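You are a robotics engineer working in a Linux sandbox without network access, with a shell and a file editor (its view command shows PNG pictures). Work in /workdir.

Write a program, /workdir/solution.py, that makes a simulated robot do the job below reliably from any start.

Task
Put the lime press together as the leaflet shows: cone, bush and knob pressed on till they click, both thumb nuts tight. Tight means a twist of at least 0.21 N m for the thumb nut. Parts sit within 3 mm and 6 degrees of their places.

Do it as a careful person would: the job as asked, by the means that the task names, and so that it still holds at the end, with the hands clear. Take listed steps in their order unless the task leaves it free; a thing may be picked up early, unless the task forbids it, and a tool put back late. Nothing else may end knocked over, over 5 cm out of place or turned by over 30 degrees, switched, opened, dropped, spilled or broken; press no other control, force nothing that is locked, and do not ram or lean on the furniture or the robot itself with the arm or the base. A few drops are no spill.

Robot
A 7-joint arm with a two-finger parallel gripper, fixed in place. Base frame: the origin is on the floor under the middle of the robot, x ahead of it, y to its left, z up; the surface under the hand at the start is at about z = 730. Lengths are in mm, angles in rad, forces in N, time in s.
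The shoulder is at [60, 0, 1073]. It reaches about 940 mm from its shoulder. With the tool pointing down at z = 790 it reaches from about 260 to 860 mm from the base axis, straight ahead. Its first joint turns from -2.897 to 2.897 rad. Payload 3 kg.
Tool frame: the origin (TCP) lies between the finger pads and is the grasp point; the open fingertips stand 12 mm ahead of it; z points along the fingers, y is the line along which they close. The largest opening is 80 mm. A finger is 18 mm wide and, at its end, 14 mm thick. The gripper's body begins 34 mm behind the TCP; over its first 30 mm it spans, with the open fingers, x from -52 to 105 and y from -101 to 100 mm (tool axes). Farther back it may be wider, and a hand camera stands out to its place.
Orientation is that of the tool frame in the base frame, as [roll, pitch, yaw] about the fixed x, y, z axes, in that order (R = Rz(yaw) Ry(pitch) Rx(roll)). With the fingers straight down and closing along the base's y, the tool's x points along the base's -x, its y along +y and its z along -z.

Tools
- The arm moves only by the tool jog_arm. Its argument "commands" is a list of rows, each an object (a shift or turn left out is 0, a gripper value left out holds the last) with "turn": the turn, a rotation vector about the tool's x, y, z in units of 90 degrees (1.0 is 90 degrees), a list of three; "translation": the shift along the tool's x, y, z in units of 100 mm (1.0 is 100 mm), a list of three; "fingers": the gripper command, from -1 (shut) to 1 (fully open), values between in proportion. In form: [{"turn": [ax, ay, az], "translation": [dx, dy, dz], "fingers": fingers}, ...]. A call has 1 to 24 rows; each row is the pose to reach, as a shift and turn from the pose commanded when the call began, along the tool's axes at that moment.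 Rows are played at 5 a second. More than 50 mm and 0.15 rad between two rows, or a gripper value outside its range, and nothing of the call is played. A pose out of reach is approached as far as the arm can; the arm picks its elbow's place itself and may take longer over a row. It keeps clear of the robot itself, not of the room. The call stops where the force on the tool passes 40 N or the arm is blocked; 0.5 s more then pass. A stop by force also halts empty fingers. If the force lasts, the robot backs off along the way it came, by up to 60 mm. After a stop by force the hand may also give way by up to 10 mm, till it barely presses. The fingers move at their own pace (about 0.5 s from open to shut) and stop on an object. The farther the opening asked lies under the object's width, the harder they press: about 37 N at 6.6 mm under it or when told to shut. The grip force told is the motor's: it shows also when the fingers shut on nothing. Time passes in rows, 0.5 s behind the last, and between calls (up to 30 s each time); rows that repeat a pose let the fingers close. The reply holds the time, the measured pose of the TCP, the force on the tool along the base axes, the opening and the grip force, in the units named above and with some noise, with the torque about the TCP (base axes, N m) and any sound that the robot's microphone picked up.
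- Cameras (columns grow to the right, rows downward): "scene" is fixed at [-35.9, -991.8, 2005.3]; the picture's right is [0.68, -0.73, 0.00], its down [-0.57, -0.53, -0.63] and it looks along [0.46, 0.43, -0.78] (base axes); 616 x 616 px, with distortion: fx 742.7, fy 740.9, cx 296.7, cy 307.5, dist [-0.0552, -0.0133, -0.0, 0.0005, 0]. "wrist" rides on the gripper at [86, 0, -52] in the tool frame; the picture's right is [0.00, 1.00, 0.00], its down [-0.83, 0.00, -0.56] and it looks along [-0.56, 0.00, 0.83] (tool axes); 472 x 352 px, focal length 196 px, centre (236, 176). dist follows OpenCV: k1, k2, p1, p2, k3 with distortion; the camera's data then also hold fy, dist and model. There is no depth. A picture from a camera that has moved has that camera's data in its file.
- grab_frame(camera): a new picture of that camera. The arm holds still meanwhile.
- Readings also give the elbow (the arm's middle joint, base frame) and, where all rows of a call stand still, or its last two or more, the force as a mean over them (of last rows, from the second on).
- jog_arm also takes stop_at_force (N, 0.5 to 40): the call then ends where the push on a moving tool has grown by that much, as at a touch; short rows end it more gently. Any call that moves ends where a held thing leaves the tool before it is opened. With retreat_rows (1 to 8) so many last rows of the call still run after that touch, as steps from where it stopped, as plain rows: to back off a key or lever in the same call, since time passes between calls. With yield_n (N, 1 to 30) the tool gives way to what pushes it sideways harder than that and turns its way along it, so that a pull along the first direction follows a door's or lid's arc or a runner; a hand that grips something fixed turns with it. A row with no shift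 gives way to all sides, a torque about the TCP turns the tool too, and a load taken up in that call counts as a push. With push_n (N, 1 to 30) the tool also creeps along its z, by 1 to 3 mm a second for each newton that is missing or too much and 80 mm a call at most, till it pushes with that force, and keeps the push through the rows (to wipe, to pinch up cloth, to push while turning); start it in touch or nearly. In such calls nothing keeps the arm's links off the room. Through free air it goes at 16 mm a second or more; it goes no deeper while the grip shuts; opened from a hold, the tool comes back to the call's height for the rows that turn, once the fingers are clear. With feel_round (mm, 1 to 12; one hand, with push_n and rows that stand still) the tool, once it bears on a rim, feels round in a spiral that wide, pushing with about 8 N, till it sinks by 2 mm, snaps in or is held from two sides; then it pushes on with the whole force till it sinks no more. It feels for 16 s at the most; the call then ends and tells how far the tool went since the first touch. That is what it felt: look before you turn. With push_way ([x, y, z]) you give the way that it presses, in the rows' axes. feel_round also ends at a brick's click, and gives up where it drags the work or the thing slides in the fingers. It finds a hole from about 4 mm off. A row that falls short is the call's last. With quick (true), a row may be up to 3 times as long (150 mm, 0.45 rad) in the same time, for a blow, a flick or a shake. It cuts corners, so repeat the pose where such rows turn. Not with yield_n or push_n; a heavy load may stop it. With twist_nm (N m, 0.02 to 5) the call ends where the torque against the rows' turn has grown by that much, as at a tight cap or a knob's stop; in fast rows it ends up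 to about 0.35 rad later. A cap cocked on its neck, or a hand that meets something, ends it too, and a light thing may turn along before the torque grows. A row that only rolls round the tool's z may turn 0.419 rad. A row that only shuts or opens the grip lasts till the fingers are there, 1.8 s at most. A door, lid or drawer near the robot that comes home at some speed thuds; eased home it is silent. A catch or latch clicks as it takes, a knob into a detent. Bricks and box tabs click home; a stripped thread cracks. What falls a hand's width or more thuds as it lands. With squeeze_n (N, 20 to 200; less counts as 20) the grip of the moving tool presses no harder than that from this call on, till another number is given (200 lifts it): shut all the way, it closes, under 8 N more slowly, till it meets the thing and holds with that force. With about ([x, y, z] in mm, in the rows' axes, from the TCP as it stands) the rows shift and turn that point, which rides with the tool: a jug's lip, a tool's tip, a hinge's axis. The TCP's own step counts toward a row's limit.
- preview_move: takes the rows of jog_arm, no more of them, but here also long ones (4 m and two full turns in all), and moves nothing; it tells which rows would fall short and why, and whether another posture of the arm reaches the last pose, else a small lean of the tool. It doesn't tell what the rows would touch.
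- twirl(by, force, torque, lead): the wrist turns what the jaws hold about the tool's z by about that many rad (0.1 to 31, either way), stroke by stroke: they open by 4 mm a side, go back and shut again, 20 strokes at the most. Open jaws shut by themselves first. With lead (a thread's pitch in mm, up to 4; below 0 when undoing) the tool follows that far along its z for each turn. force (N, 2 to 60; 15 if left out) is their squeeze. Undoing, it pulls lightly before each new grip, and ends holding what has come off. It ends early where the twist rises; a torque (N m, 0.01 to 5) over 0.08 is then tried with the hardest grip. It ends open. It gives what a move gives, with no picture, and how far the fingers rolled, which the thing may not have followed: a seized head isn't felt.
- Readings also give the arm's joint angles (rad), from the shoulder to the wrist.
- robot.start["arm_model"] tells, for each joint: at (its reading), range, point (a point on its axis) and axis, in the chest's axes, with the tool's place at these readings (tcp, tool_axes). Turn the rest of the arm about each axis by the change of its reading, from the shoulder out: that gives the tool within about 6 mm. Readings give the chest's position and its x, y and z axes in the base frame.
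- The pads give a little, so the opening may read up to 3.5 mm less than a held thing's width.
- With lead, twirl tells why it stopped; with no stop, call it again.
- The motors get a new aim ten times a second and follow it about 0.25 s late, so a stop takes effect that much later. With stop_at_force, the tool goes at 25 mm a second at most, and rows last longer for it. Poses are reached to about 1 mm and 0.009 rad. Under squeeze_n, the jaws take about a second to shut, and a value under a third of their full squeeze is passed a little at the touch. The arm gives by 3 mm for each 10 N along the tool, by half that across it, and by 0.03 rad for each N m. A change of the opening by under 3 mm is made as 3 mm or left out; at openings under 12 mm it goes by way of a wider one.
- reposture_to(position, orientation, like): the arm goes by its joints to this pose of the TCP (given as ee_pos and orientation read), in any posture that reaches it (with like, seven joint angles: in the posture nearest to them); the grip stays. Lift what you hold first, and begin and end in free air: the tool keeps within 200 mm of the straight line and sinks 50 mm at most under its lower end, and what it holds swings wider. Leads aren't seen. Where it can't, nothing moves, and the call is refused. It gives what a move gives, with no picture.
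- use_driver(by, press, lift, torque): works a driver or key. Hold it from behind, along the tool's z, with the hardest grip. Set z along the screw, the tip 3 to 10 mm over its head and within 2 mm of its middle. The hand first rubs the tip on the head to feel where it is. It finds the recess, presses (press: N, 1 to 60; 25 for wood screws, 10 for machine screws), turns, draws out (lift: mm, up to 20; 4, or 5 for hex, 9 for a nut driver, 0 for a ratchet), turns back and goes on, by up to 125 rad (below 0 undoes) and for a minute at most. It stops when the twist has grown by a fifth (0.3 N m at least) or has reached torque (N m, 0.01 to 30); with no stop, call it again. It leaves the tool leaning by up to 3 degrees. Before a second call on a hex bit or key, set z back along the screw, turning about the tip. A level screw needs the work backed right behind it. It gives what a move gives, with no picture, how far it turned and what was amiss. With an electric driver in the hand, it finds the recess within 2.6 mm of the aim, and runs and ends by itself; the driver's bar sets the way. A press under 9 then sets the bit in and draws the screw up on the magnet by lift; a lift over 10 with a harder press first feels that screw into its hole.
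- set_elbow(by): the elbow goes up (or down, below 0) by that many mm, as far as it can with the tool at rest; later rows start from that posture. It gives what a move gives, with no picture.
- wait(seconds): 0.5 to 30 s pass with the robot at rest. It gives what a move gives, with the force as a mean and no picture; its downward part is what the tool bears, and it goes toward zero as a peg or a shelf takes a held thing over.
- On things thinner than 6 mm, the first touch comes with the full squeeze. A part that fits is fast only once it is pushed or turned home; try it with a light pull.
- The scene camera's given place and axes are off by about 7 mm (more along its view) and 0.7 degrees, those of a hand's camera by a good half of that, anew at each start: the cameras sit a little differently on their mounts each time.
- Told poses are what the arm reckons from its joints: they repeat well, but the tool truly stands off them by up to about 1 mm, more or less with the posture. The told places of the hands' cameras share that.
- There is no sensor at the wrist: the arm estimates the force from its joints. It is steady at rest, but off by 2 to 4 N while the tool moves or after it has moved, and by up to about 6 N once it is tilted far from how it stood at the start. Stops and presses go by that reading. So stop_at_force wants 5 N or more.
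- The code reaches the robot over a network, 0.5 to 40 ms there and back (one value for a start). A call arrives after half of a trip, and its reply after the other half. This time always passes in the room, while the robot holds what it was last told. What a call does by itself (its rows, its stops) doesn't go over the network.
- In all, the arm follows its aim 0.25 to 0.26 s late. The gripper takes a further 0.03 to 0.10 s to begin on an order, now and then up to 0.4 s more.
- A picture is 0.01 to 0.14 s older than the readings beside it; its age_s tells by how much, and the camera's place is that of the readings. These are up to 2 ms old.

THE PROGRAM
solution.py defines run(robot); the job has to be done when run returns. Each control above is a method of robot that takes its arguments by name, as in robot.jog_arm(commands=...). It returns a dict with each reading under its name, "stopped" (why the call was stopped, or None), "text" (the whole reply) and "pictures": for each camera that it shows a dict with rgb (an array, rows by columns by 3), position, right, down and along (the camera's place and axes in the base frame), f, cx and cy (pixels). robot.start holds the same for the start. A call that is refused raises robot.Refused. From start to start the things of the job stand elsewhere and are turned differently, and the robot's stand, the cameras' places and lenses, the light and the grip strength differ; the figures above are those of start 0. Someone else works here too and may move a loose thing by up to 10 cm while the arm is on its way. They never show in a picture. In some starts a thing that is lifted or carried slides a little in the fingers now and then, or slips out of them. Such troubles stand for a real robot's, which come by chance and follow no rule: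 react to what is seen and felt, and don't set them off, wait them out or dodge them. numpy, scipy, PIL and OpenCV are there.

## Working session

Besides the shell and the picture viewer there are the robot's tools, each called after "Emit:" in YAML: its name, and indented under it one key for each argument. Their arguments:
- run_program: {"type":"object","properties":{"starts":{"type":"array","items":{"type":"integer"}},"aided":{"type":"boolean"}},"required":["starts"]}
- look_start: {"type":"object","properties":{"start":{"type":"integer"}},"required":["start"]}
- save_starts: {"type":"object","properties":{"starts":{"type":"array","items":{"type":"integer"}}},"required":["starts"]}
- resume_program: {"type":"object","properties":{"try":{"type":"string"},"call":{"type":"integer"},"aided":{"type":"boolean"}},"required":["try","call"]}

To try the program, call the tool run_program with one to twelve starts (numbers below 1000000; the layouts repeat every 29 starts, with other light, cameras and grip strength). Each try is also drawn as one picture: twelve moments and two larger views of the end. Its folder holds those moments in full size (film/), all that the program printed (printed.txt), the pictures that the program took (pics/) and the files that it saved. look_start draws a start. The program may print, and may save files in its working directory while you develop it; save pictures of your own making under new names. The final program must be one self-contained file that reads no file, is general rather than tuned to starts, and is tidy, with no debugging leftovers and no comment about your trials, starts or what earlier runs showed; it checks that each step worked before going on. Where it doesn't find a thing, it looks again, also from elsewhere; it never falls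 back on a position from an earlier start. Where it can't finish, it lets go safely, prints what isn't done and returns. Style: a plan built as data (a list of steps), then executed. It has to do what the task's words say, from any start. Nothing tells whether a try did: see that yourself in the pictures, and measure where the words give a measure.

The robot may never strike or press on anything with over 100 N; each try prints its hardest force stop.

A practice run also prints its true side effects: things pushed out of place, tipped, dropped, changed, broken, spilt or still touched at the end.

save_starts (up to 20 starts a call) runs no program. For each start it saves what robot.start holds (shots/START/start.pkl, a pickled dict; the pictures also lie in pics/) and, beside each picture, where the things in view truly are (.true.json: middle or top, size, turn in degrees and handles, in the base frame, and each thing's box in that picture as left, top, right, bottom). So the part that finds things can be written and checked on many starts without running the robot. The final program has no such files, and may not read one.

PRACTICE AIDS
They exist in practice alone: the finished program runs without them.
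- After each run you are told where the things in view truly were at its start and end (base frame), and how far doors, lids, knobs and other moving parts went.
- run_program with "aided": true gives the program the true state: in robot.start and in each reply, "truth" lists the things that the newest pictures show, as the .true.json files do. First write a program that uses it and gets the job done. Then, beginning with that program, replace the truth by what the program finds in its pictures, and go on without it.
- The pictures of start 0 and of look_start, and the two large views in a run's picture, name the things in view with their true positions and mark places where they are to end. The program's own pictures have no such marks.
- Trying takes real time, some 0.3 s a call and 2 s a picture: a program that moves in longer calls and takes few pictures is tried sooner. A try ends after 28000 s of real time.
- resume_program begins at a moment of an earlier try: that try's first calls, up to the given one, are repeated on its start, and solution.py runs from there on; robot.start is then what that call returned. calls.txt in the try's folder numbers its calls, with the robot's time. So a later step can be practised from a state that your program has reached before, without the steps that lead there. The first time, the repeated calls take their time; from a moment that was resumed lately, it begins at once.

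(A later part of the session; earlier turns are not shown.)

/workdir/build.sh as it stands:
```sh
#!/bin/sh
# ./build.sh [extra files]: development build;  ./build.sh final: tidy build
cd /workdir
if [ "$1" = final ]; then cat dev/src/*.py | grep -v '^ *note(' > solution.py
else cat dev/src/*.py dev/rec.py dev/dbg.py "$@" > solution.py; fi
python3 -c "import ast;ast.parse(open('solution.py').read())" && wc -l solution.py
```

```bash
cd /workdir; cat dev/src/h_hands.py
```

```text
# ---------------------------------------------------------------- handling parts

class Hands:
    """Picks parts up and sets them down."""

    LEANS = -55 * DEG, 28 * DEG
    STRAIGHT = 3 * DEG
    DRAG_PUSH = 8

    def __init__(self, scout):
        self.scout, self.mover, self.arm = scout, scout.mover, scout.arm
        self.bench, self.eye = scout.bench, scout.eye

    @staticmethod
    def opening(part):
        return min(80, max(part.width + 16, 34))

    def grasps(self, part):
        """Tool poses that grip the part, and their costs: least where it needs no second grip."""
        axis, flat = part.pose[:3, 2], abs(part.pose[2, 2]) > np.cos(8 * DEG)
        if part.round and flat:
            ways = [(yaw, 0) for yaw in np.arange(24) * PI / 12]
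        else:
            square = heading(axis if part.round else part.pose[:3, 0])
            twists = np.array((0, 8, -8, 16, -16) if part.round else (0,)) * DEG
            ways = [(square + turn + twist, twist) for turn, twist in product((0, PI), twists)]
        offsets = list(product((0, 2, 4, 7), (0,) if flat else (0, 4, -4)))
        goals, costs = [], []
        for yaw, twist in ways:
            straight = -np.arctan2(axis[:2] @ (np.cos(yaw), np.sin(yaw)), axis[2])
            for lean in (straight, *np.arange(-70, 50, 7) * DEG):
                skew = wrap(lean - straight)
                if abs(lean) > 71 * DEG:
                    continue
                hand = hand_frame((0, 0, 0), yaw, lean)
                if abs(skew) < 30 * DEG:
                    point = apply(part.pose, part.hold * UP)
                else:
                    point = apply(part.pose, part.waist * UP) - 4 * hand[:3, 2]
                left = abs(skew - np.clip(skew, *self.LEANS))
                cost = 2 * (abs(skew) > self.STRAIGHT) + 0.5 * abs(skew) + 6 * left + 4 * abs(twist)
                for rise, aside in offsets:
                    goals.append(shifted(hand, point + rise * UP + aside * hand[:3, 0]))
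                    costs.append(cost + 0.15 * (rise + abs(aside)))
        return goals, costs

    def grasp(self, part, limit=np.inf):
        """The best approach for gripping the part, or None."""
        goals, costs = self.grasps(part)
        top = apply(part.pose, part.shape.points)[:, 2].max()
        rises = [top + 50 - goal[2, 3] for goal in goals]
        near = [part] + [body for body in self.bench.press if body.distance(part.middle[None])[0] < 30]
        return self.mover.choose(goals, costs, self.opening(part), rises, close=near, limit=limit)

    def reach_for(self, part, approach):
        """Goes to the hover pose and looks once more; tells how far the part is from where it was seen."""
        self.mover.travel(approach)
        likeness, pose = self.scout.finder.recheck(part, [self.eye.snap()])
        shift = Body(part.shape, pose).middle - part.middle
        note('hover', round(likeness, 2), shift, 'cost', round(approach.cost, 2), 'lean', round((PI - tilt_of(approach.goal)) / DEG))
        if likeness < 0.2 or norm(shift) > 5:
            part.pose = part.pose if part.seat else None
            raise Trouble(f"the {part.name} isn't where it was")
        part.pose = pose
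        self.mover.slide(shifted(approach.hover, shift))
        return shift

    def pick(self, part, approach):
        if approach is None:
            raise Trouble(f"the {part.name} can't be reached")
        self.arm.set_gap(self.opening(part))
        if not self.mover.feel(shifted(approach.goal, self.reach_for(part, approach)), 10, within=4):
            raise Trouble(f"the fingers met something on the way to the {part.name}")
        self.arm.set_gap(0)
        note('gap', self.arm.gap)
        if not part.width - 7 < self.arm.gap < part.width + 4:
            self.arm.set_gap(self.opening(part))
            part.pose = None
            raise Trouble(f"the fingers missed the {part.name}")
        self.hold(part)
        if not self.mover.feel(shifted(self.arm.aim, 30 * UP), 14):
            self.release()
            raise Trouble(f"the {part.name} is stuck")
        self.check_grip(self.eye.snap())

    def crowding(self, part, spots):
        """Roughly how hard it would be to grip the part at each of the spots."""
        spots = np.array(spots)
        room = np.min([body.distance(spots, 200) for body in self.mover.obstacles(but=[part])], axis=0)
        far = norm((spots - self.mover.linkage.shoulder)[:, :2], axis=1)
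        return 2 * ramp(room, 160, 30) + 3 * ramp(far, 660, 860)

    def pulls(self, part):
        """Shifts that take the part along the bench past everything else, the best first, and if that frees it."""
        start, level = part.pose, self.bench.levels(part.middle)
        points, others = apply(start, part.shape.points), self.mover.obstacles(but=[part])
        options = []
        for pull in np.vstack([ring(length, 0, count=16) for length in (40, 80, 120)]):
            way = np.array([frame(shift) for shift in spaced(0.2 * pull, pull, 10)])
            if self.bench.levels(part.middle + pull) == level and clearance(way, others, points).min() > 4:
                options.append([self.crowding(part, [part.middle + pull])[0], pull])
        options, frees = sorted(options, key=lambda option: option[0])[:12], False
        for option in options:
            part.pose = shifted(start, option[1])
            approach = self.grasp(part, limit=4)
            option[0] += approach.cost if approach else 5
            frees = frees or approach is not None
        part.pose = start
        return [pull for _, pull in sorted(options, key=lambda option: option[0])], frees

    def make_room(self, part):
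        """Moves the nearest loose neighbour of the part away; tells whether there was one to move."""
        others = self.bench.things(but=[part, *self.bench.press])
        gaps = {other: part.distance(apply(other.pose, other.shape.points)).min() for other in others}
        for other in sorted(others, key=gaps.get):
            if gaps[other] < 90 and self.grasp(other):
                self.scout.inspect(other)
                self.pick(other, self.grasp(other))
                self.stage()
                return True
        return False

    def draw_out(self, part, pulls):
        """Slides the part by the first of the pulls that the arm can make, with the fingertips on its top."""
        tips = np.vstack([solid.points for solid in finger_solids(0)])
        goals, costs = [], []
        for yaw, lean, roll in product(np.arange(24) * PI / 12, (-45, -30, -15, 0, 10, 20, 28), range(-30, 31, 10)):
            hand = hand_frame((0, 0, 0), yaw, lean * DEG, roll * DEG)
            edge = apply(hand, tips)
            edge = edge[edge[:, 2] < edge[:, 2].min() + 0.1].mean(0)
            for along in (0,) if part.round else (-25, 25, -48, 48):
                spot = part.middle + along * part.pose[:3, 0] + 100 * UP
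                spot[2] -= min(part.entry(spot, -UP[None])[0], 100)
                goals.append(shifted(hand, spot + 2 * UP - edge))
                costs.append(abs(along) / 60 + abs(lean) / 40 + abs(roll) / 20)
        for pull in pulls:
            approach = self.mover.choose(goals, costs, 0, 50, close=[part], onward=pull)
            if approach:
                break
        else:
            raise Trouble(f"the {part.name} can't be reached")
        self.arm.set_gap(0)
        goal = shifted(approach.goal, self.reach_for(part, approach))
        self.mover.slide(shifted(goal, 12 * UP))
        if self.mover.feel(shifted(goal, -16 * UP), 6):
            raise Trouble(f"the fingertips missed the {part.name}")
        note('draw', pull, self.arm.pose[:3, 3] - goal[:3, 3], self.arm.state['contact_force'])
        self.arm.push_down(self.DRAG_PUSH)
        note('pressing', self.arm.state['contact_force'], self.arm.pose[:3, 3])
        self.arm.push_down(self.DRAG_PUSH, pull)
        note('drawn', self.arm.state['contact_force'], self.arm.pose[:3, 3], self.arm.state['stopped'])
        part.pose = shifted(part.pose, pull)
        self.mover.failures.append(approach.goal)
        self.mover.slide(shifted(self.arm.aim, 40 * UP))

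    def hold(self, part):
        """Takes the part as the load: centred and squared between the pads."""
        grip = inv(self.arm.pose) @ part.pose
        tilt = np.arctan2(grip[0, 2], grip[2, 2])
        middle = apply(grip, part.shape.middle) * (1, 0, 1)
        self.mover.load = part
        self.mover.grip = frame(middle, (0, tilt, 0)) @ frame(-part.shape.middle)

    @property
    def skew(self):
        """How far the load is turned in the fingers from hanging straight."""
        return PI - tilt_of(self.mover.grip)

    def check_grip(self, picture):
        """Measures where the load sits in the fingers, allowing that it may have slid or turned."""
        part = self.mover.load
        part.pose = picture.hand @ self.mover.grip
        spin, far = 0 if part.round else 0.004, (10, 6, 4, 2.5, 1.5)
        slack = np.ptp(part.shape.points[:, 2]) - part.hold + FINGERTIP
        guesses = [(1, 0, (1.5, 0.4, 0, 0, 0, spin), (4, 2.5, 1.5)), (0.75, 0, (4, 0.4, 4, 0, 0.2, spin), far)]
        guesses += [(0.85, slid, (0.2, 0.4, 4, 0, 0.01, spin), far) for slid in np.arange(0, slack, 7)]
        fits = []
        for chance, slid, spread, reaches in guesses:
            start = Body(part.shape, shifted(part.pose, -slid * UP))
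            body = Body(part.shape, self.eye.fit(start, spread, [picture], [], reaches))
            aside = norm((body.middle - part.middle)[:2])
            fits.append(((chance - 0.25 * ramp(aside, 1.8, 3)) * self.eye.likeness(body, [picture], []), body))
        likeness, body = max(fits, key=lambda fit: fit[0])
        note('grip', np.round([f[0] for f in fits], 2), *(np.r_[(inv(picture.hand) @ p)[:3, 3], wrap(np.arctan2(*(inv(picture.hand) @ p)[[0, 2], 2]) - PI) / DEG] for p in (part.pose, body.pose))) if body is not fits[0][1] or likeness < 0.45 else None
        if likeness > 0.1:
            part.pose, self.mover.grip = body.pose, inv(picture.hand) @ body.pose
        picture.blinds.append(Body(part.shape, part.pose))

    def release(self):
        part = self.mover.load
        part.pose, self.mover.load = self.arm.pose @ self.mover.grip, None
        self.arm.set_gap(min(80, part.width + 12))

    def stage(self):
        """Sets the load down on a free spot, as near to upright as the wrist can turn it."""
        self.check_grip(self.eye.snap())
        part, grip, site = self.mover.load, self.mover.grip, self.bench.site
        spots = apply(site, lattice(np.arange(-150, -20, 30), np.arange(-330, 331, 30), [10])).reshape(-1, 3)
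        room = np.min([body.distance(spots, 200) for body in self.mover.obstacles()], axis=0) - part.shape.radius
        prices = 2 * ramp(room, 130, 20) + norm(spots - self.arm.pose[:3, 3], axis=1) / 600
        prices += 3 * ramp(norm(spots[:, :2], axis=1), 700, 800) + 10 * (room < 20)
        straight = np.arctan2(-grip[0, 2], -grip[2, 2])
        rests = ((0, 0), (PI / 2, 4), (-PI / 2, 4), (PI, 8)) if part.round else ((0, 0),)
        goals, costs = [], []
        for i, yaw, (rest, price), miss in product(np.argsort(prices)[:8], np.arange(8) * PI / 4, rests,
                                                   np.arange(-20, 21, 4) * DEG):
            lean = wrap(straight + rest + miss)
            if abs(lean) < 75 * DEG:
                hand = hand_frame((0, 0, 0), yaw, lean)
                points = apply(hand @ grip, part.shape.points)
                foot = (*apply(hand @ grip, part.shape.middle)[:2], points[:, 2].min())
                goals.append(shifted(hand, (*spots[i, :2], BOARD_TOP + 0.5) - np.array(foot)))
                costs.append(prices[i] + price + 9 * abs(miss))
        approach = self.mover.choose(goals, costs, min(80, part.width + 12), 25, least=8) if goals else None
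        if approach is None:
            raise Trouble(f"there is no place to set the {part.name} down")
        note('stage', approach.goal[:3, 3], 'cost', round(approach.cost, 2), 'tilt', round(tilt_of(approach.goal @ grip) / DEG))
        self.mover.travel(approach)
        self.mover.feel(approach.goal, 6)
        self.release()
        self.mover.slide(shifted(self.arm.aim, 40 * UP))

    def let_go(self):
        """Lowers the load till it rests on whatever is below, and leaves it there."""
        self.mover.feel(shifted(self.arm.aim, (TABLE_TOP - self.arm.aim[2, 3]) * UP))
        self.release()
        self.mover.slide(shifted(self.arm.aim, 60 * UP))

    def fetch(self, part):
        """Gets the part to hang straight in the fingers, setting it down in between if need be."""
        for turn in range(8):
            self.scout.inspect(part)
            approach = self.grasp(part)
            if approach is None:
                pulls, frees = self.pulls(part)
                if frees or not self.make_room(part):
                    self.draw_out(part, pulls[turn:] + pulls[:turn])
                continue
            self.pick(part, approach)
            if self.skew < 2 * self.STRAIGHT:
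                return
            self.stage()
        raise Trouble(f"the {part.name} can't be gripped upright")
```

```bash
cd /workdir; cat dev/src/i_fit.py dev/src/j_plan.py; cat dev/x2.py
```

```text
# ---------------------------------------------------------------- putting parts together

class Fitter:
    """Carries out the steps of the leaflet: place, press and tighten."""

    NUDGES = ((0, 0), (0, 0), (-1, 0), (1, 0), (-2, 0), (2, 0), (0, 1), (0, -1),
              (-1.2, 1.2), (1.2, -1.2), (-1.2, -1.2), (1.2, 1.2))
    PUSHES = (14, 20, 25, 30, 30)
    TWIST, PROOF, PITCH = 0.4, 0.35, 1.25

    def __init__(self, hands):
        self.hands, self.scout, self.mover = hands, hands.scout, hands.mover
        self.arm, self.bench, self.eye = hands.arm, hands.bench, hands.eye

    def over(self, seat, height, spin=0.0):
        """The pose of a part at a height over its seat."""
        return self.bench.stand.pose @ frame((0, seat.y, height), spin * UP)

    def height(self):
        """How high the load's foot is above the stand's."""
        return (self.arm.pose @ self.mover.grip)[2, 3] - BOARD_TOP

    def line_up(self, seat):
        """Brings the load over its seat; tells its spin there and how low the hand can take it."""
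        part, grip = self.mover.load, self.mover.grip
        spins = np.arange(24) * PI / 12 if part.round else (PI / 2, -PI / 2)
        options = list(product(seat.height + seat.proud + np.arange(13), spins))
        goals = [self.over(seat, *option) @ inv(grip) for option in options]
        costs = [0.3 * (height - seat.height) for height, _ in options]
        rises = [max(seat.entry + 22, 130) - height for height, _ in options]
        approach = self.mover.choose(goals, costs, min(80, part.width + 12), rises, close=self.bench.press)
        if approach is None:
            raise Trouble(f"the {part.name} can't be seated with this grip")
        self.mover.travel(approach)
        lowest = inv(self.bench.stand.pose) @ approach.goal @ grip
        note('line up', round(heading(lowest[:3, 0]) / DEG), 'drop', round(lowest[2, 3] - seat.height - seat.proud), 'cost', round(approach.cost, 2))
        return heading(lowest[:3, 0]), lowest[2, 3]

    def measure(self, seat):
        """Measures the load and the press in the same pictures; tells how far off the seat's axis to aim."""
        hover, pictures = self.arm.aim, []
        for side in seat.peeks:
            self.mover.slide(hover @ frame((0, side, 0)))
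            pictures.append(self.eye.snap())
            self.hands.check_grip(pictures[-1])
        self.mover.slide(hover)
        if self.hands.skew > 2.5 * self.hands.STRAIGHT:
            raise Trouble(f"the {seat.part} has turned in the fingers")
        self.scout.track_press(pictures, (0, seat.y, seat.height))
        if seat.onto == "stand":
            return np.zeros(3)
        mate = next((part for part in self.bench.press[1:] if part.name == seat.onto), Body(STUD, self.over(seat, 0)))
        others = [part for part in self.bench.press[1:] if part is not mate]
        pose = self.eye.fit(mate, (0.8, 0.8, 0, 0.004, 0.004, 0), pictures, others, (4, 2.5, 1.5))
        note('mate', round(self.eye.likeness(Body(mate.shape, pose), pictures, others), 2), (pose - mate.pose)[:2, 3])
        along = (BOARD_TOP + seat.entry - pose[2, 3]) / pose[2, 2]
        return apply(pose, along * UP) - self.over(seat, seat.entry)[:3, 3]

    def insert(self, seat):
        """Lowers the load to its seat, lifting it clear and aiming anew wherever it is held up."""
        spin, lowest = self.line_up(seat)

        def hand(height, shift):
            return shifted(self.over(seat, height, spin), shift) @ inv(self.mover.grip)

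        if self.height() > seat.entry + 30:
            self.mover.slide(hand(seat.entry + 22, self.measure(seat)))
        for nudge in self.NUDGES:
            nudge = self.arm.pose[:3, :2] @ nudge * (1, 1, 0)
            aside = self.measure(seat) + nudge
            self.mover.slide(hand(seat.entry + 6, aside))
            if self.mover.feel(hand(max(seat.entry - 10, lowest), aside)) and seat.entry - 10 > lowest:
                self.mover.feel(hand(lowest, nudge))
            note('insert', aside[:2], 'short by', round(self.height() - lowest, 1), self.arm.state['contact_force'])
            if lowest + 2.5 < self.height() < lowest + 12:
                self.arm.push_down(8)
                note('pushed', round(self.height() - lowest, 1), self.arm.state['contact_force'])
            if self.height() < lowest + 3:
                return
            self.mover.slide(shifted(self.arm.aim, (seat.entry + 22 - self.height()) * UP), step=9)
        raise Trouble(f"the {seat.part} doesn't go into its place")

    def sits(self, part, seat, *heights):
        """Tells by sight whether the part sits level at one of the heights over the seat."""
        part.seat, part.pose = None, self.over(seat, heights[0], PI / 2)
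        pictures = self.scout.look_at(part)
        self.scout.track_press(pictures, (0, seat.y, seat.height))
        others, play = self.bench.things(but=[part]), 0 if part.round else 0.02

        def fit(height, spread):
            start = Body(part.shape, self.over(seat, height, PI / 2))
            body = Body(part.shape, self.eye.fit(start, spread, pictures, others, (6, 4, 2.5, 1.5)))
            return self.eye.likeness(body, pictures, others), norm(body.middle - start.middle), body.pose

        level, off, pose = max((fit(height, (1, 1, 0, 0, 0, play)) for height in heights), key=lambda fit: fit[0])
        free, _, part.pose = fit(np.mean(heights), (3, 3, 3, 0.06, 0.06, play))
        note('sits', part.name, np.round([level, free], 2), round(off, 1), part)
        if level > max(0.22, 0.6 * free) and off < 3:
            part.seat, part.pose = seat, pose
        return part.seat is seat

    def nearest(self, seat, lost=np.inf):
        """The nearest loose part for the seat and its distance; a lost one counts as that far off."""
        spot = self.over(seat, seat.height)[:3, 3]
        ways = {part: lost if part.pose is None else norm(part.middle - spot)
                for part in self.bench.parts if part.name == seat.part and not part.seat}
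        return min(ways.items(), key=lambda way: way[1])

    def place(self, seat):
        """Puts the nearest loose part of its kind into the seat."""
        part, _ = self.nearest(seat)
        self.hands.fetch(part)
        self.arm.clicked = False
        self.insert(seat)
        self.hands.release()
        self.mover.slide(shifted(self.arm.aim, 45 * UP))
        if not self.sits(part, seat, seat.height + seat.proud):
            raise Trouble(f"the {part.name} doesn't sit in its place")

    def come_down_on(self, part, height, gap):
        """Lowers the upright hand till its TCP is on a seated part's axis, at a height above its foot."""
        goals = [hand_frame(part.pose[:3, 3] + (height + 2) * UP, yaw) for yaw in np.arange(24) * PI / 12]
        approach = self.mover.choose(goals, 0, gap, 45, close=self.bench.press)
        if approach is None:
            raise Trouble(f"the {part.name} can't be reached")
        goal = shifted(approach.goal, self.hands.reach_for(part, approach) - 2 * UP)
        self.arm.set_gap(gap)
        self.mover.slide(shifted(goal, 20 * UP))
        if not self.mover.feel(goal, within=4.5):
            raise Trouble(f"the fingers met something on the way to the {part.name}")

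    def press(self, seat):
        """Presses on the part till it clicks, with a fingertip either side of the rod where that stands out."""
        part = self.bench.part_in(seat)
        top = part.shape.points[:, 2].max()
        self.come_down_on(part, top + FINGERTIP, 15 if seat.height + top < seat.entry else 0)
        for force in self.PUSHES:
            if not self.arm.clicked:
                self.arm.push_down(force)
        part.fast = self.arm.clicked
        note('pressed', self.arm.pose[2, 3], self.arm.state['contact_force'], part.fast)
        self.mover.slide(shifted(self.arm.aim, 45 * UP))
        if not part.fast:
            raise Trouble(f"the {part.name} didn't click")
        part.pose = shifted(part.pose, -seat.proud * UP)

    def resists_twist(self):
        """Grips the nut hard and turns it on slowly; tells whether the twist rises to what is wanted."""
        spare = self.mover.linkage.range[6].mean() - self.arm.posture[6]
        self.mover.slide(self.arm.aim @ frame(turn=np.clip(spare, -0.7, 0) * UP))
        self.arm.set_gap(0)
        rows = [{"turn": [0, 0, 0.02 * count]} for count in range(1, 21)]
        self.arm.command("jog_arm", commands=rows, twist_nm=self.PROOF)
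        note('proof', self.arm.state['stopped'], self.arm.state['ft_torque'], self.arm.gap)
        return self.arm.stopped_by("torque")

    def tighten(self, seat):
        """Runs the nut down its stud till the twist shows that it is tight."""
        part = self.bench.part_in(seat)
        self.come_down_on(part, part.hold, part.width + 10)
        for _ in range(5):
            free = self.arm.command("twirl", by=12, force=20, torque=self.TWIST, lead=self.PITCH)
            note('twirl', self.arm.pose[:3, 3], self.arm.state['stopped'], self.arm.state.get('fingers rolled'), self.arm.state['contact_force'])
            if not free or self.arm.state["fingers rolled"] < 11.5:
                break
        tight = self.resists_twist()
        self.arm.set_gap(part.width + 12)
        self.mover.slide(shifted(self.arm.aim, 45 * UP))
        part.fast = self.sits(part, seat, seat.height) and tight
        if not part.fast:
            raise Trouble(f"the {part.name} isn't tight")

    def perform(self, action, seat):
        if self.mover.load:
            self.hands.stage()
        getattr(self, action)(seat)

    def is_done(self, action, seat):
        part = self.bench.part_in(seat)
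        return part is not None and (action == "place" or part.fast)

    def check_seat(self, seat):
        """Looks whether the seat still holds its part, or whether one has dropped into it."""
        part = self.bench.part_in(seat)
        part, distance = (part, 0) if part else self.nearest(seat, lost=0)
        if distance < 75 and not part.fast:
            pose = part.pose
            if not self.sits(part, seat, *spaced(seat.height + seat.proud, seat.height, 2)):
                part.pose = pose

    def recover(self, seat):
        """Gets the hand clear and empty after trouble at a seat, and looks how things stand."""
        self.mover.failures.append(self.mover.target)
        if not self.mover.load and self.arm.gap > 4:
            self.arm.set_gap(self.arm.gap + 8 * (self.arm.state["grasp_force"] > 5))
        if self.arm.aim[2, 3] < BOARD_TOP + 260:
            self.mover.feel(shifted(self.arm.aim, 30 * UP), 15)
        if self.mover.load:
            self.hands.stage()
        self.scout.take_stock()
        self.check_seat(seat)
        if not self.bench.part_in(seat) and len(self.bench.press) > 1:
            self.check_seat(self.bench.press[-1].seat)


# ---------------------------------------------------------------- the plan

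KIT = (
    dict(name="cup", shape=CUP, width=58, waist=40, hold=46),
    dict(name="sieve", shape=SIEVE, width=58, waist=16, hold=21.8),
    dict(name="cone", shape=CONE, width=36, waist=11, hold=17),
    dict(name="plunger", shape=PLUNGER, width=10, waist=90, hold=104),
    dict(name="cross bar", shape=BAR, width=32, waist=8, hold=13.2, round=False),
    dict(name="bush", shape=BUSH, width=28, waist=15.5, hold=23),
    dict(name="thumb nut", shape=NUT, width=29.6, waist=11.5, hold=14.5),
    dict(name="thumb nut", shape=NUT, width=29.6, waist=11.5, hold=14.5),
    dict(name="knob", shape=KNOB, width=38, waist=20, hold=21),
)

IN_RING = Seat("cup", onto="stand", entry=22, height=14)
ON_CUP = Seat("sieve", onto="cup", entry=74, height=66)
IN_SIEVE = Seat("cone", onto="sieve", entry=92, height=80, proud=1)
ON_CONE = Seat("plunger", onto="cone", entry=116, height=80)
ON_POSTS = Seat("cross bar", onto="stand", entry=205, height=150, peeks=(-45, 45))
IN_BAR = Seat("bush", onto="plunger", entry=205, height=152, proud=1)
RIGHT_STUD = Seat("thumb nut", onto="stud", entry=175, height=162, proud=7, y=-POST_Y)
LEFT_STUD = Seat("thumb nut", onto="stud", entry=175, height=162, proud=7, y=POST_Y)
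ON_ROD = Seat("knob", onto="plunger", entry=205, height=195, proud=1.5)

PLAN = (
    ("place", IN_RING),
    ("place", ON_CUP),
    ("place", IN_SIEVE),
    ("press", IN_SIEVE),
    ("place", ON_CONE),
    ("place", ON_POSTS),
    ("place", IN_BAR),
    ("press", IN_BAR),
    ("place", RIGHT_STUD),
    ("tighten", RIGHT_STUD),
    ("place", LEFT_STUD),
    ("tighten", LEFT_STUD),
    ("place", ON_ROD),
    ("press", ON_ROD),
)

TRIES = 8


def attempt(action, *arguments):
    """Runs an action; tells whether it went without trouble."""
    try:
        action(*arguments)
    except Trouble as trouble:
        print(f"Trouble: {trouble}")
        return False
    return True


def run(robot):
    mover = Mover(Arm(robot), Bench([Part(pose=None, **entry) for entry in KIT]))
    scout = Scout(mover)
    fitter = Fitter(Hands(scout))
    tries, left = dict.fromkeys(PLAN, 0), list(PLAN)
    if any(attempt(scout.begin) for _ in range(3)):
        while left and tries[left[0]] < TRIES:
            action, seat = left[0]
            tries[action, seat] += 1
            if not attempt(fitter.perform, action, seat):
                any(attempt(fitter.recover, seat) for _ in range(3))
            left = [step for step in PLAN if not fitter.is_done(*step)]
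        if mover.load:
            attempt(fitter.hands.let_go)
        attempt(mover.travel, mover.perch)
    for action, seat in left:
        print(f"Not done: {action} the {seat.part}")
    if not left:
        print("The lime press is put together.")

def _run(robot):
    mover = Mover(Arm(robot), Bench([Part(pose=None, **entry) for entry in KIT]))
    scout = Scout(mover); hands = Hands(scout); fitter = Fitter(hands); scout.begin(); arm = mover.arm
    rng = np.random.default_rng(int(abs(arm.robot.start['pictures']['scene']['position'][0]) * 100))
    def get(part):
        for k in range(4):
            if attempt(hands.fetch, part): return True
            any(attempt(fitter.recover) for _ in range(3))
    def drop(part):
        site = mover.bench.site; p = inv(site) @ arm.pose; p = p[:3, 3]
        y = np.clip(p[1], -330, 330); y = np.sign(y) * max(abs(y), 170)
        ap = mover.choose([site @ hand_frame((-60, y, part.hold + rng.uniform(90, 150)), a * 0.5, l) for l in [rng.uniform(-.5, .5)] for a in range(12)], rng.uniform(0, 1, 12), arm.gap)
        if ap: mover.travel(ap)
        arm.set_gap(80); mover.load = None; part.pose = None
    res = []
    for part in [mover.bench.parts[i] for i in DROP]:
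        note('=====', part.name)
        if not get(part): res.append(part.name + ':NOFETCH'); continue
        attempt(drop, part); n0 = len(robot.log)
        any(attempt(fitter.recover) for _ in range(3))
        ok = get(part); res.append(f'{part.name}:{"ok" if ok else "FAIL"} {len(robot.log)-n0}')
        if ok and not attempt(hands.stage): any(attempt(fitter.recover) for _ in range(3))
    _print(res)
DROP = (0, 1, 2, 3, 4, 5, 6, 8)
```

```bash
cd /workdir; ./build.sh; cat dev/dbg.py; cat dg.py
```

```text
1754 solution.py

_R = None; _NOTES = []
_NAMES = {id(CUP):'steel juice cup',id(SIEVE):'pip sieve',id(CONE):'ribbed cone',id(PLUNGER):'plunger',id(BAR):'cross bar',id(BUSH):'guide bush',id(NUT):'thumb nut',id(KNOB):'push knob'}
def _fmt(a):
    if isinstance(a, Body):
        if a.pose is None: return 'None'
        s = f'{a.middle.round(1)} t{tilt_of(a.pose)/DEG:.0f}'
        T = [t for t in _R.truth or [] if t['name'] == _NAMES.get(id(a.shape))]
        if T:
            t = min(T, key=lambda t: norm(t['centre'] - a.middle)); s += f' (true {t["centre"]} t{t["tilt"]})'
        return s
    if isinstance(a, np.ndarray): return str(a.round(2))
    return str(a)
def note(*a): _NOTES.append(f'[{len(_R.log)-1}] ' + ' '.join(_fmt(x) for x in a))
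_print = print
def print(*a):
    _NOTES.append(f'[{len(_R.log)-1}] ## ' + ' '.join(map(str, a)))
    if not any(w in str(a[0]) for w in ('heard', 'STOPPED', 'Not done')) and len([n for n in _NOTES if '## Trouble' in n]) < 7: _print(_NOTES[-1][:110])
_run = run
def run(robot):
    global _R
    _R = _Rec(robot); t0 = _tm.process_time()
    try: _run(_R)
    except Exception: _NOTES.append(_tb.format_exc()); raise
    finally:
        _R.save(); _NOTES.append(f'cpu {_tm.process_time()-t0:.0f} pics {_R.npic} calls {len(_R.log)}'); open('notes.txt', 'w').write('\n'.join(_NOTES) + '\n')
#!/usr/bin/env python3
import sys,glob,re
for d in sorted(glob.glob(f'/workdir/runs/{sys.argv[1]}*')):
    try: N=open(d+'/notes.txt').read().split('\n')
    except Exception: continue
    print('==',d[14:],N[-2]); ins=[]
    for l in N:
        t=l.split('] ',1)[-1]; w=t.split()
        if not w: continue
        show=False
        if w[0]=='##': show='heard snap' not in t and 'put together' not in t
        elif w[0] in('grip','review','track','stock','stage','draw','drawn','pushed'): show=True
        elif w[0]=='insert': show=float(re.search(r'short by (\S+)',t)[1])>2.5
        elif w[0] in('inspect','find'):
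            m=re.match(r'\S+ (.*?) (\d\.\d+) \[(.*?)\] t(\d+) \(true \[(.*?)\] t(\S+)\)',t)
            if m:
                e=sum((float(a)-float(b))**2 for a,b in zip(m[3].split(),m[5].split(',')))**.5
                show=float(m[2])<.42 or e>(3 if w[0]=='inspect' else 8) or abs(float(m[4])-float(m[6]))>12
            else: show=float(re.search(r' (\d\.\d+) ',t+' ')[1])<.42 if re.search(r' (\d\.\d+) ',t+' ') else True
        elif w[0]=='hover': show=float(w[1])<.4
        elif w[0]=='mate': show=float(w[1])<.35
        elif w[0]=='sits':
            a,b=map(float,re.search(r'\[(.*?)\]',t)[1].split()); show=a<.4 or a<.8*b
        elif w[0]=='proof': show='torque' not in t
        elif w[0]=='after': show='False' in t
        elif w[0] in('Traceback',): show=True
        if show: print('  ',re.sub(r'\s+',' ',l)[:int(sys.argv[2]) if sys.argv[2:] else 170])
```

Emit:
run_program:
  starts: [17,18,21,22,24,26,27,28,2]
  aided: true

```text
start 17: the program ran to its end; ended at 1130 s after 545 calls; force stops 0; side effects: none; picture: runs/032_start17/film.png
truly, at the start (base frame, mm): steel juice cup middle [676.0, 165.0, 772.0], turned -167.0 degrees; pip sieve middle [528.0, 115.0, 754.0], turned 107.0 degrees; plunger middle [806.0, 58.0, 804.0], turned 105.0 degrees; cross bar middle [714.0, -244.0, 748.0], turned -87.0 degrees; ribbed cone middle [530.0, 25.0, 760.0], turned 99.0 degrees; guide bush middle [533.0, -322.0, 752.0], turned -153.0 degrees; thumb nut middle [595.0, -129.0, 750.0], turned 25.0 degrees; thumb nut middle [682.0, -396.0, 750.0], turned 13.0 degrees; push knob middle [554.0, -440.0, 757.0], turned -172.0 degrees; press stand middle [682.0, -50.0, 829.0], turned -90.0 degrees; white board middle [662.0, -50.0,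 742.0], turned -90.0 degrees
truly, at the end (base frame, mm): steel juice cup middle [684.0, -47.0, 786.0], turned -154.0 degrees; pip sieve middle [684.0, -47.0, 820.0], turned -77.0 degrees; plunger middle [684.0, -46.0, 884.0], turned 121.0 degrees; cross bar middle [683.0, -46.0, 898.0], turned -91.0 degrees; guide bush middle [683.0, -46.0, 905.0], turned -124.0 degrees; thumb nut middle [682.0, -115.0, 912.0], turned 41.0 degrees; thumb nut middle [684.0, 21.0, 912.0], turned -4.0 degrees; push knob middle [684.0, -46.0, 952.0], turned -127.0 degrees
[64] ## Trouble: the sieve isn't where it was
[162] ## Trouble: the sieve doesn't go into its place
[482] ## Trouble: the thumb nut isn't tight
[545] ## The lime press is put together.

start 18: the program ran to its end; ended at 1001 s after 380 calls; force stops 0; side effects: none; picture: runs/032_start18/film.png
truly, at the start (base frame, mm): steel juice cup middle [363.0, 668.0, 772.0], turned -128.0 degrees; pip sieve middle [325.0, 480.0, 754.0], turned 108.0 degrees; plunger middle [288.0, 767.0, 804.0], turned -72.0 degrees; cross bar middle [782.0, 386.0, 748.0], turned -46.0 degrees; guide bush middle [610.0, 211.0, 752.0], turned -135.0 degrees; thumb nut middle [545.0, 285.0, 750.0], turned -78.0 degrees; thumb nut middle [618.0, 365.0, 750.0], turned -51.0 degrees; push knob middle [675.0, 184.0, 757.0], turned -121.0 degrees
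truly, at the end (base frame, mm): steel juice cup middle [484.0, 561.0, 786.0], turned -119.0 degrees; pip sieve middle [484.0, 560.0, 820.0], turned 102.0 degrees; plunger middle [483.0, 560.0, 884.0], turned -94.0 degrees; cross bar middle [483.0, 560.0, 898.0], turned -51.0 degrees; guide bush middle [483.0, 560.0, 905.0], turned 144.0 degrees; thumb nut middle [440.0, 613.0, 912.0], turned -81.0 degrees; thumb nut middle [525.0, 507.0, 912.0], turned -51.0 degrees; push knob middle [483.0, 560.0, 952.0], turned -82.0 degrees
[317] ## Trouble: the thumb nut isn't tight
[380] ## The lime press is put together.

start 21: the program ran to its end; ended at 875 s after 386 calls; force stops 0; side effects: none; picture: runs/032_start21/film.png
truly, at the start (base frame, mm): steel juice cup middle [654.0, 349.0, 772.0], turned -90.0 degrees; pip sieve middle [568.0, 345.0, 754.0], turned 67.0 degrees; plunger middle [659.0, 183.0, 804.0], turned -7.0 degrees; cross bar middle [703.0, -349.0, 748.0], turned -173.0 degrees; ribbed cone middle [518.0, 40.0, 760.0], turned -136.0 degrees; guide bush middle [633.0, -184.0, 752.0], turned 163.0 degrees; thumb nut middle [522.0, -266.0, 750.0], turned -37.0 degrees; thumb nut middle [786.0, -256.0, 750.0], turned 102.0 degrees; push knob middle [590.0, -86.0, 757.0], turned 113.0 degrees; press stand middle [682.0, 50.0, 829.0], turned -90.0 degrees; white board middle [662.0, 50.0, 742.0], turned -90.0 degrees
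truly, at the end (base frame, mm): steel juice cup middle [683.0, 50.0, 786.0], turned -76.0 degrees; pip sieve middle [683.0, 50.0, 820.0], turned 21.0 degrees; plunger middle [683.0, 50.0, 884.0], turned -23.0 degrees; cross bar middle [683.0, 50.0, 898.0], turned -90.0 degrees; guide bush middle [683.0, 50.0, 905.0], turned -167.0 degrees; thumb nut middle [682.0, 118.0, 912.0], turned -1.0 degrees; thumb nut middle [682.0, -18.0, 912.0], turned 91.0 degrees; push knob middle [683.0, 50.0, 952.0], turned 127.0 degrees
[94] ## Trouble: the cone isn't where it was
[386] ## The lime press is put together.

start 22: the program ran to its end; ended at 961 s after 383 calls; force stops 0; side effects: none; picture: runs/032_start22/film.png
truly, at the start (base frame, mm): steel juice cup middle [761.0, 116.0, 772.0], turned -171.0 degrees; pip sieve middle [553.0, 34.0, 754.0], turned 97.0 degrees; plunger middle [769.0, 286.0, 804.0], turned -109.0 degrees; cross bar middle [716.0, -396.0, 748.0], turned 156.0 degrees; ribbed cone middle [573.0, 194.0, 760.0], turned -77.0 degrees; guide bush middle [624.0, -243.0, 752.0], turned -113.0 degrees; thumb nut middle [566.0, -48.0, 750.0], turned 41.0 degrees; thumb nut middle [801.0, -225.0, 750.0], turned -169.0 degrees; push knob middle [546.0, -311.0, 757.0], turned 1.0 degrees
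truly, at the end (base frame, mm): steel juice cup middle [681.0, -52.0, 786.0], turned 128.0 degrees; pip sieve middle [681.0, -52.0, 820.0], turned 96.0 degrees; plunger middle [681.0, -51.0, 884.0], turned -140.0 degrees; cross bar middle [681.0, -51.0, 898.0], turned -91.0 degrees; guide bush middle [681.0, -51.0, 905.0], turned -84.0 degrees; thumb nut middle [680.0, -119.0, 912.0], turned 10.0 degrees; thumb nut middle [682.0, 17.0, 912.0], turned -128.0 degrees; push knob middle [681.0, -51.0, 952.0], turned 30.0 degrees
[383] ## The lime press is put together.

start 24: the program ran to its end; ended at 896 s after 376 calls; force stops 0; side effects: none; picture: runs/032_start24/film.png
truly, at the start (base frame, mm): steel juice cup middle [798.0, 125.0, 772.0], turned -46.0 degrees; pip sieve middle [532.0, 146.0, 754.0], turned 127.0 degrees; plunger middle [683.0, 313.0, 804.0], turned -26.0 degrees; cross bar middle [657.0, -202.0, 748.0], turned 180.0 degrees; ribbed cone middle [554.0, 305.0, 760.0], turned 169.0 degrees; guide bush middle [550.0, -315.0, 752.0], turned -176.0 degrees; thumb nut middle [569.0, -463.0, 750.0], turned -179.0 degrees; thumb nut middle [680.0, -316.0, 750.0], turned 52.0 degrees; push knob middle [556.0, -404.0, 757.0], turned -10.0 degrees; press stand middle [682.0, -50.0, 829.0], turned -90.0 degrees; white board middle [662.0, -50.0, 742.0], turned -90.0 degrees
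truly, at the end (base frame, mm): steel juice cup middle [681.0, -50.0, 786.0], turned -24.0 degrees; pip sieve middle [680.0, -51.0, 820.0], turned 82.0 degrees; plunger middle [682.0, -51.0, 884.0], turned -56.0 degrees; cross bar middle [681.0, -51.0, 898.0], turned -90.0 degrees; guide bush middle [681.0, -51.0, 905.0], turned 125.0 degrees; thumb nut middle [680.0, 17.0, 912.0], turned -158.0 degrees; thumb nut middle [681.0, -119.0, 912.0], turned 39.0 degrees; push knob middle [682.0, -51.0, 952.0], turned 21.0 degrees
[35] ## Trouble: the cup isn't where it was
[376] ## The lime press is put together.

start 26: the program ran to its end; ended at 1062 s after 428 calls; force stops 0; side effects: none; picture: runs/032_start26/film.png
truly, at the start (base frame, mm): steel juice cup middle [704.0, 211.0, 772.0], turned 16.0 degrees; pip sieve middle [537.0, 25.0, 754.0], turned -164.0 degrees; plunger middle [804.0, 281.0, 804.0], turned -33.0 degrees; cross bar middle [702.0, -286.0, 748.0], turned 41.0 degrees; ribbed cone middle [564.0, 347.0, 760.0], turned -79.0 degrees; guide bush middle [565.0, -208.0, 752.0], turned -146.0 degrees; thumb nut middle [616.0, 154.0, 750.0], turned -27.0 degrees; thumb nut middle [816.0, -176.0, 750.0], turned 52.0 degrees; push knob middle [538.0, -93.0, 757.0], turned -144.0 degrees; press stand middle [682.0, 0.0, 829.0], turned -90.0 degrees; white board middle [662.0, 0.0, 742.0], turned -90.0 degrees
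truly, at the end (base frame, mm): steel juice cup middle [683.0, 0.0, 786.0], turned 65.0 degrees; pip sieve middle [683.0, 1.0, 820.0], turned -164.0 degrees; plunger middle [682.0, 0.0, 884.0], turned -63.0 degrees; cross bar middle [683.0, 0.0, 898.0], turned 90.0 degrees; guide bush middle [683.0, 0.0, 905.0], turned -161.0 degrees; thumb nut middle [682.0, 68.0, 912.0], turned -67.0 degrees; thumb nut middle [682.0, -68.0, 912.0], turned 44.0 degrees; push knob middle [682.0, 0.0, 952.0], turned -129.0 degrees
[35] ## Trouble: the cup isn't where it was
[428] ## The lime press is put together.

start 27: the program ran to its end; ended at 884 s after 358 calls; force stops 0; side effects: none; picture: runs/032_start27/film.png
truly, at the start (base frame, mm): steel juice cup middle [605.0, -519.0, 772.0], turned -108.0 degrees; pip sieve middle [523.0, -374.0, 754.0], turned -102.0 degrees; plunger middle [708.0, -373.0, 804.0], turned -89.0 degrees; cross bar middle [264.0, -767.0, 748.0], turned -50.0 degrees; ribbed cone middle [605.0, -245.0, 760.0], turned 74.0 degrees; guide bush middle [63.0, -701.0, 752.0], turned 96.0 degrees; thumb nut middle [115.0, -652.0, 750.0], turned -77.0 degrees; thumb nut middle [288.0, -661.0, 750.0], turned 122.0 degrees; push knob middle [95.0, -757.0, 757.0], turned -173.0 degrees; press stand middle [412.0, -553.0, 829.0], turned -135.0 degrees; white board middle [397.0, -539.0, 742.0], turned -135.0 degrees
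truly, at the end (base frame, mm): steel juice cup middle [411.0, -554.0, 786.0], turned -154.0 degrees; pip sieve middle [411.0, -553.0, 820.0], turned -165.0 degrees; plunger middle [412.0, -554.0, 884.0], turned -119.0 degrees; cross bar middle [412.0, -553.0, 898.0], turned 45.0 degrees; guide bush middle [412.0, -553.0, 905.0], turned 66.0 degrees; thumb nut middle [459.0, -505.0, 912.0], turned -73.0 degrees; thumb nut middle [363.0, -601.0, 912.0], turned 59.0 degrees; push knob middle [412.0, -554.0, 952.0], turned -143.0 degrees
[65] ## Trouble: the sieve isn't where it was
[358] ## The lime press is put together.

start 28: the program ran to its end; ended at 1051 s after 643 calls; force stops 0; side effects: none; picture: runs/032_start28/film.png
truly, at the start (base frame, mm): steel juice cup middle [822.0, 217.0, 772.0], turned 126.0 degrees; pip sieve middle [561.0, -19.0, 754.0], turned -153.0 degrees; plunger middle [854.0, 384.0, 804.0], turned -39.0 degrees; cross bar middle [776.0, -181.0, 748.0], turned -45.0 degrees; ribbed cone middle [539.0, 217.0, 760.0], turned 103.0 degrees; guide bush middle [639.0, -173.0, 752.0], turned -90.0 degrees; thumb nut middle [685.0, 197.0, 750.0], turned -87.0 degrees; thumb nut middle [775.0, -68.0, 750.0], turned -67.0 degrees; push knob middle [676.0, -350.0, 757.0], turned 67.0 degrees; press stand middle [732.0, 50.0, 829.0], turned -90.0 degrees; white board middle [712.0, 50.0, 742.0], turned -90.0 degrees
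truly, at the end (base frame, mm): steel juice cup middle [732.0, 50.0, 786.0], turned 61.0 degrees; pip sieve middle [732.0, 50.0, 820.0], turned -145.0 degrees; plunger middle [732.0, 50.0, 884.0], turned -43.0 degrees; cross bar middle [732.0, 50.0, 898.0], turned -90.0 degrees; guide bush middle [697.0, 24.0, 769.0], turned -78.0 degrees; thumb nut middle [685.0, 197.0, 750.0], turned -87.0 degrees; thumb nut middle [775.0, -68.0, 750.0], turned -67.0 degrees; push knob middle [676.0, -350.0, 757.0], turned 67.0 degrees
[48] ## Trouble: the cup slipped out of the fingers
[83] ## Trouble: the sieve slipped out of the fingers
[226] ## Trouble: the bush slipped out of the fingers
[283] ## Trouble: the bush can't be found
[340] ## Trouble: the bush can't be found
[397] ## Trouble: the bush can't be found

start 2: the program ran to its end; ended at 1102 s after 464 calls; force stops 1, the hardest at 40 N; side effects: none; picture: runs/032_start2/film.png
truly, at the start (base frame, mm): steel juice cup middle [844.0, 380.0, 772.0], turned -162.0 degrees; pip sieve middle [691.0, 423.0, 754.0], turned -32.0 degrees; plunger middle [826.0, 92.0, 804.0], turned -6.0 degrees; cross bar middle [799.0, -281.0, 748.0], turned 72.0 degrees; ribbed cone middle [650.0, 239.0, 760.0], turned -141.0 degrees; guide bush middle [594.0, -206.0, 752.0], turned -111.0 degrees; thumb nut middle [689.0, -133.0, 750.0], turned -101.0 degrees; thumb nut middle [860.0, -72.0, 750.0], turned 80.0 degrees; push knob middle [644.0, -339.0, 757.0], turned 158.0 degrees; press stand middle [732.0, 50.0, 829.0], turned -90.0 degrees; white board middle [712.0, 50.0, 742.0], turned -90.0 degrees
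truly, at the end (base frame, mm): steel juice cup middle [733.0, 50.0, 786.0], turned 168.0 degrees; pip sieve middle [733.0, 49.0, 820.0], turned -33.0 degrees; plunger middle [733.0, 49.0, 884.0], turned -6.0 degrees; cross bar middle [733.0, 49.0, 898.0], turned 89.0 degrees; guide bush middle [733.0, 49.0, 905.0], turned -171.0 degrees; thumb nut middle [732.0, -18.0, 912.0], turned -106.0 degrees; thumb nut middle [733.0, 118.0, 912.0], turned 138.0 degrees; push knob middle [733.0, 49.0, 952.0], turned -172.0 degrees
[195] ## Trouble: the cross bar slipped out of the fingers
[464] ## The lime press is put together.
```

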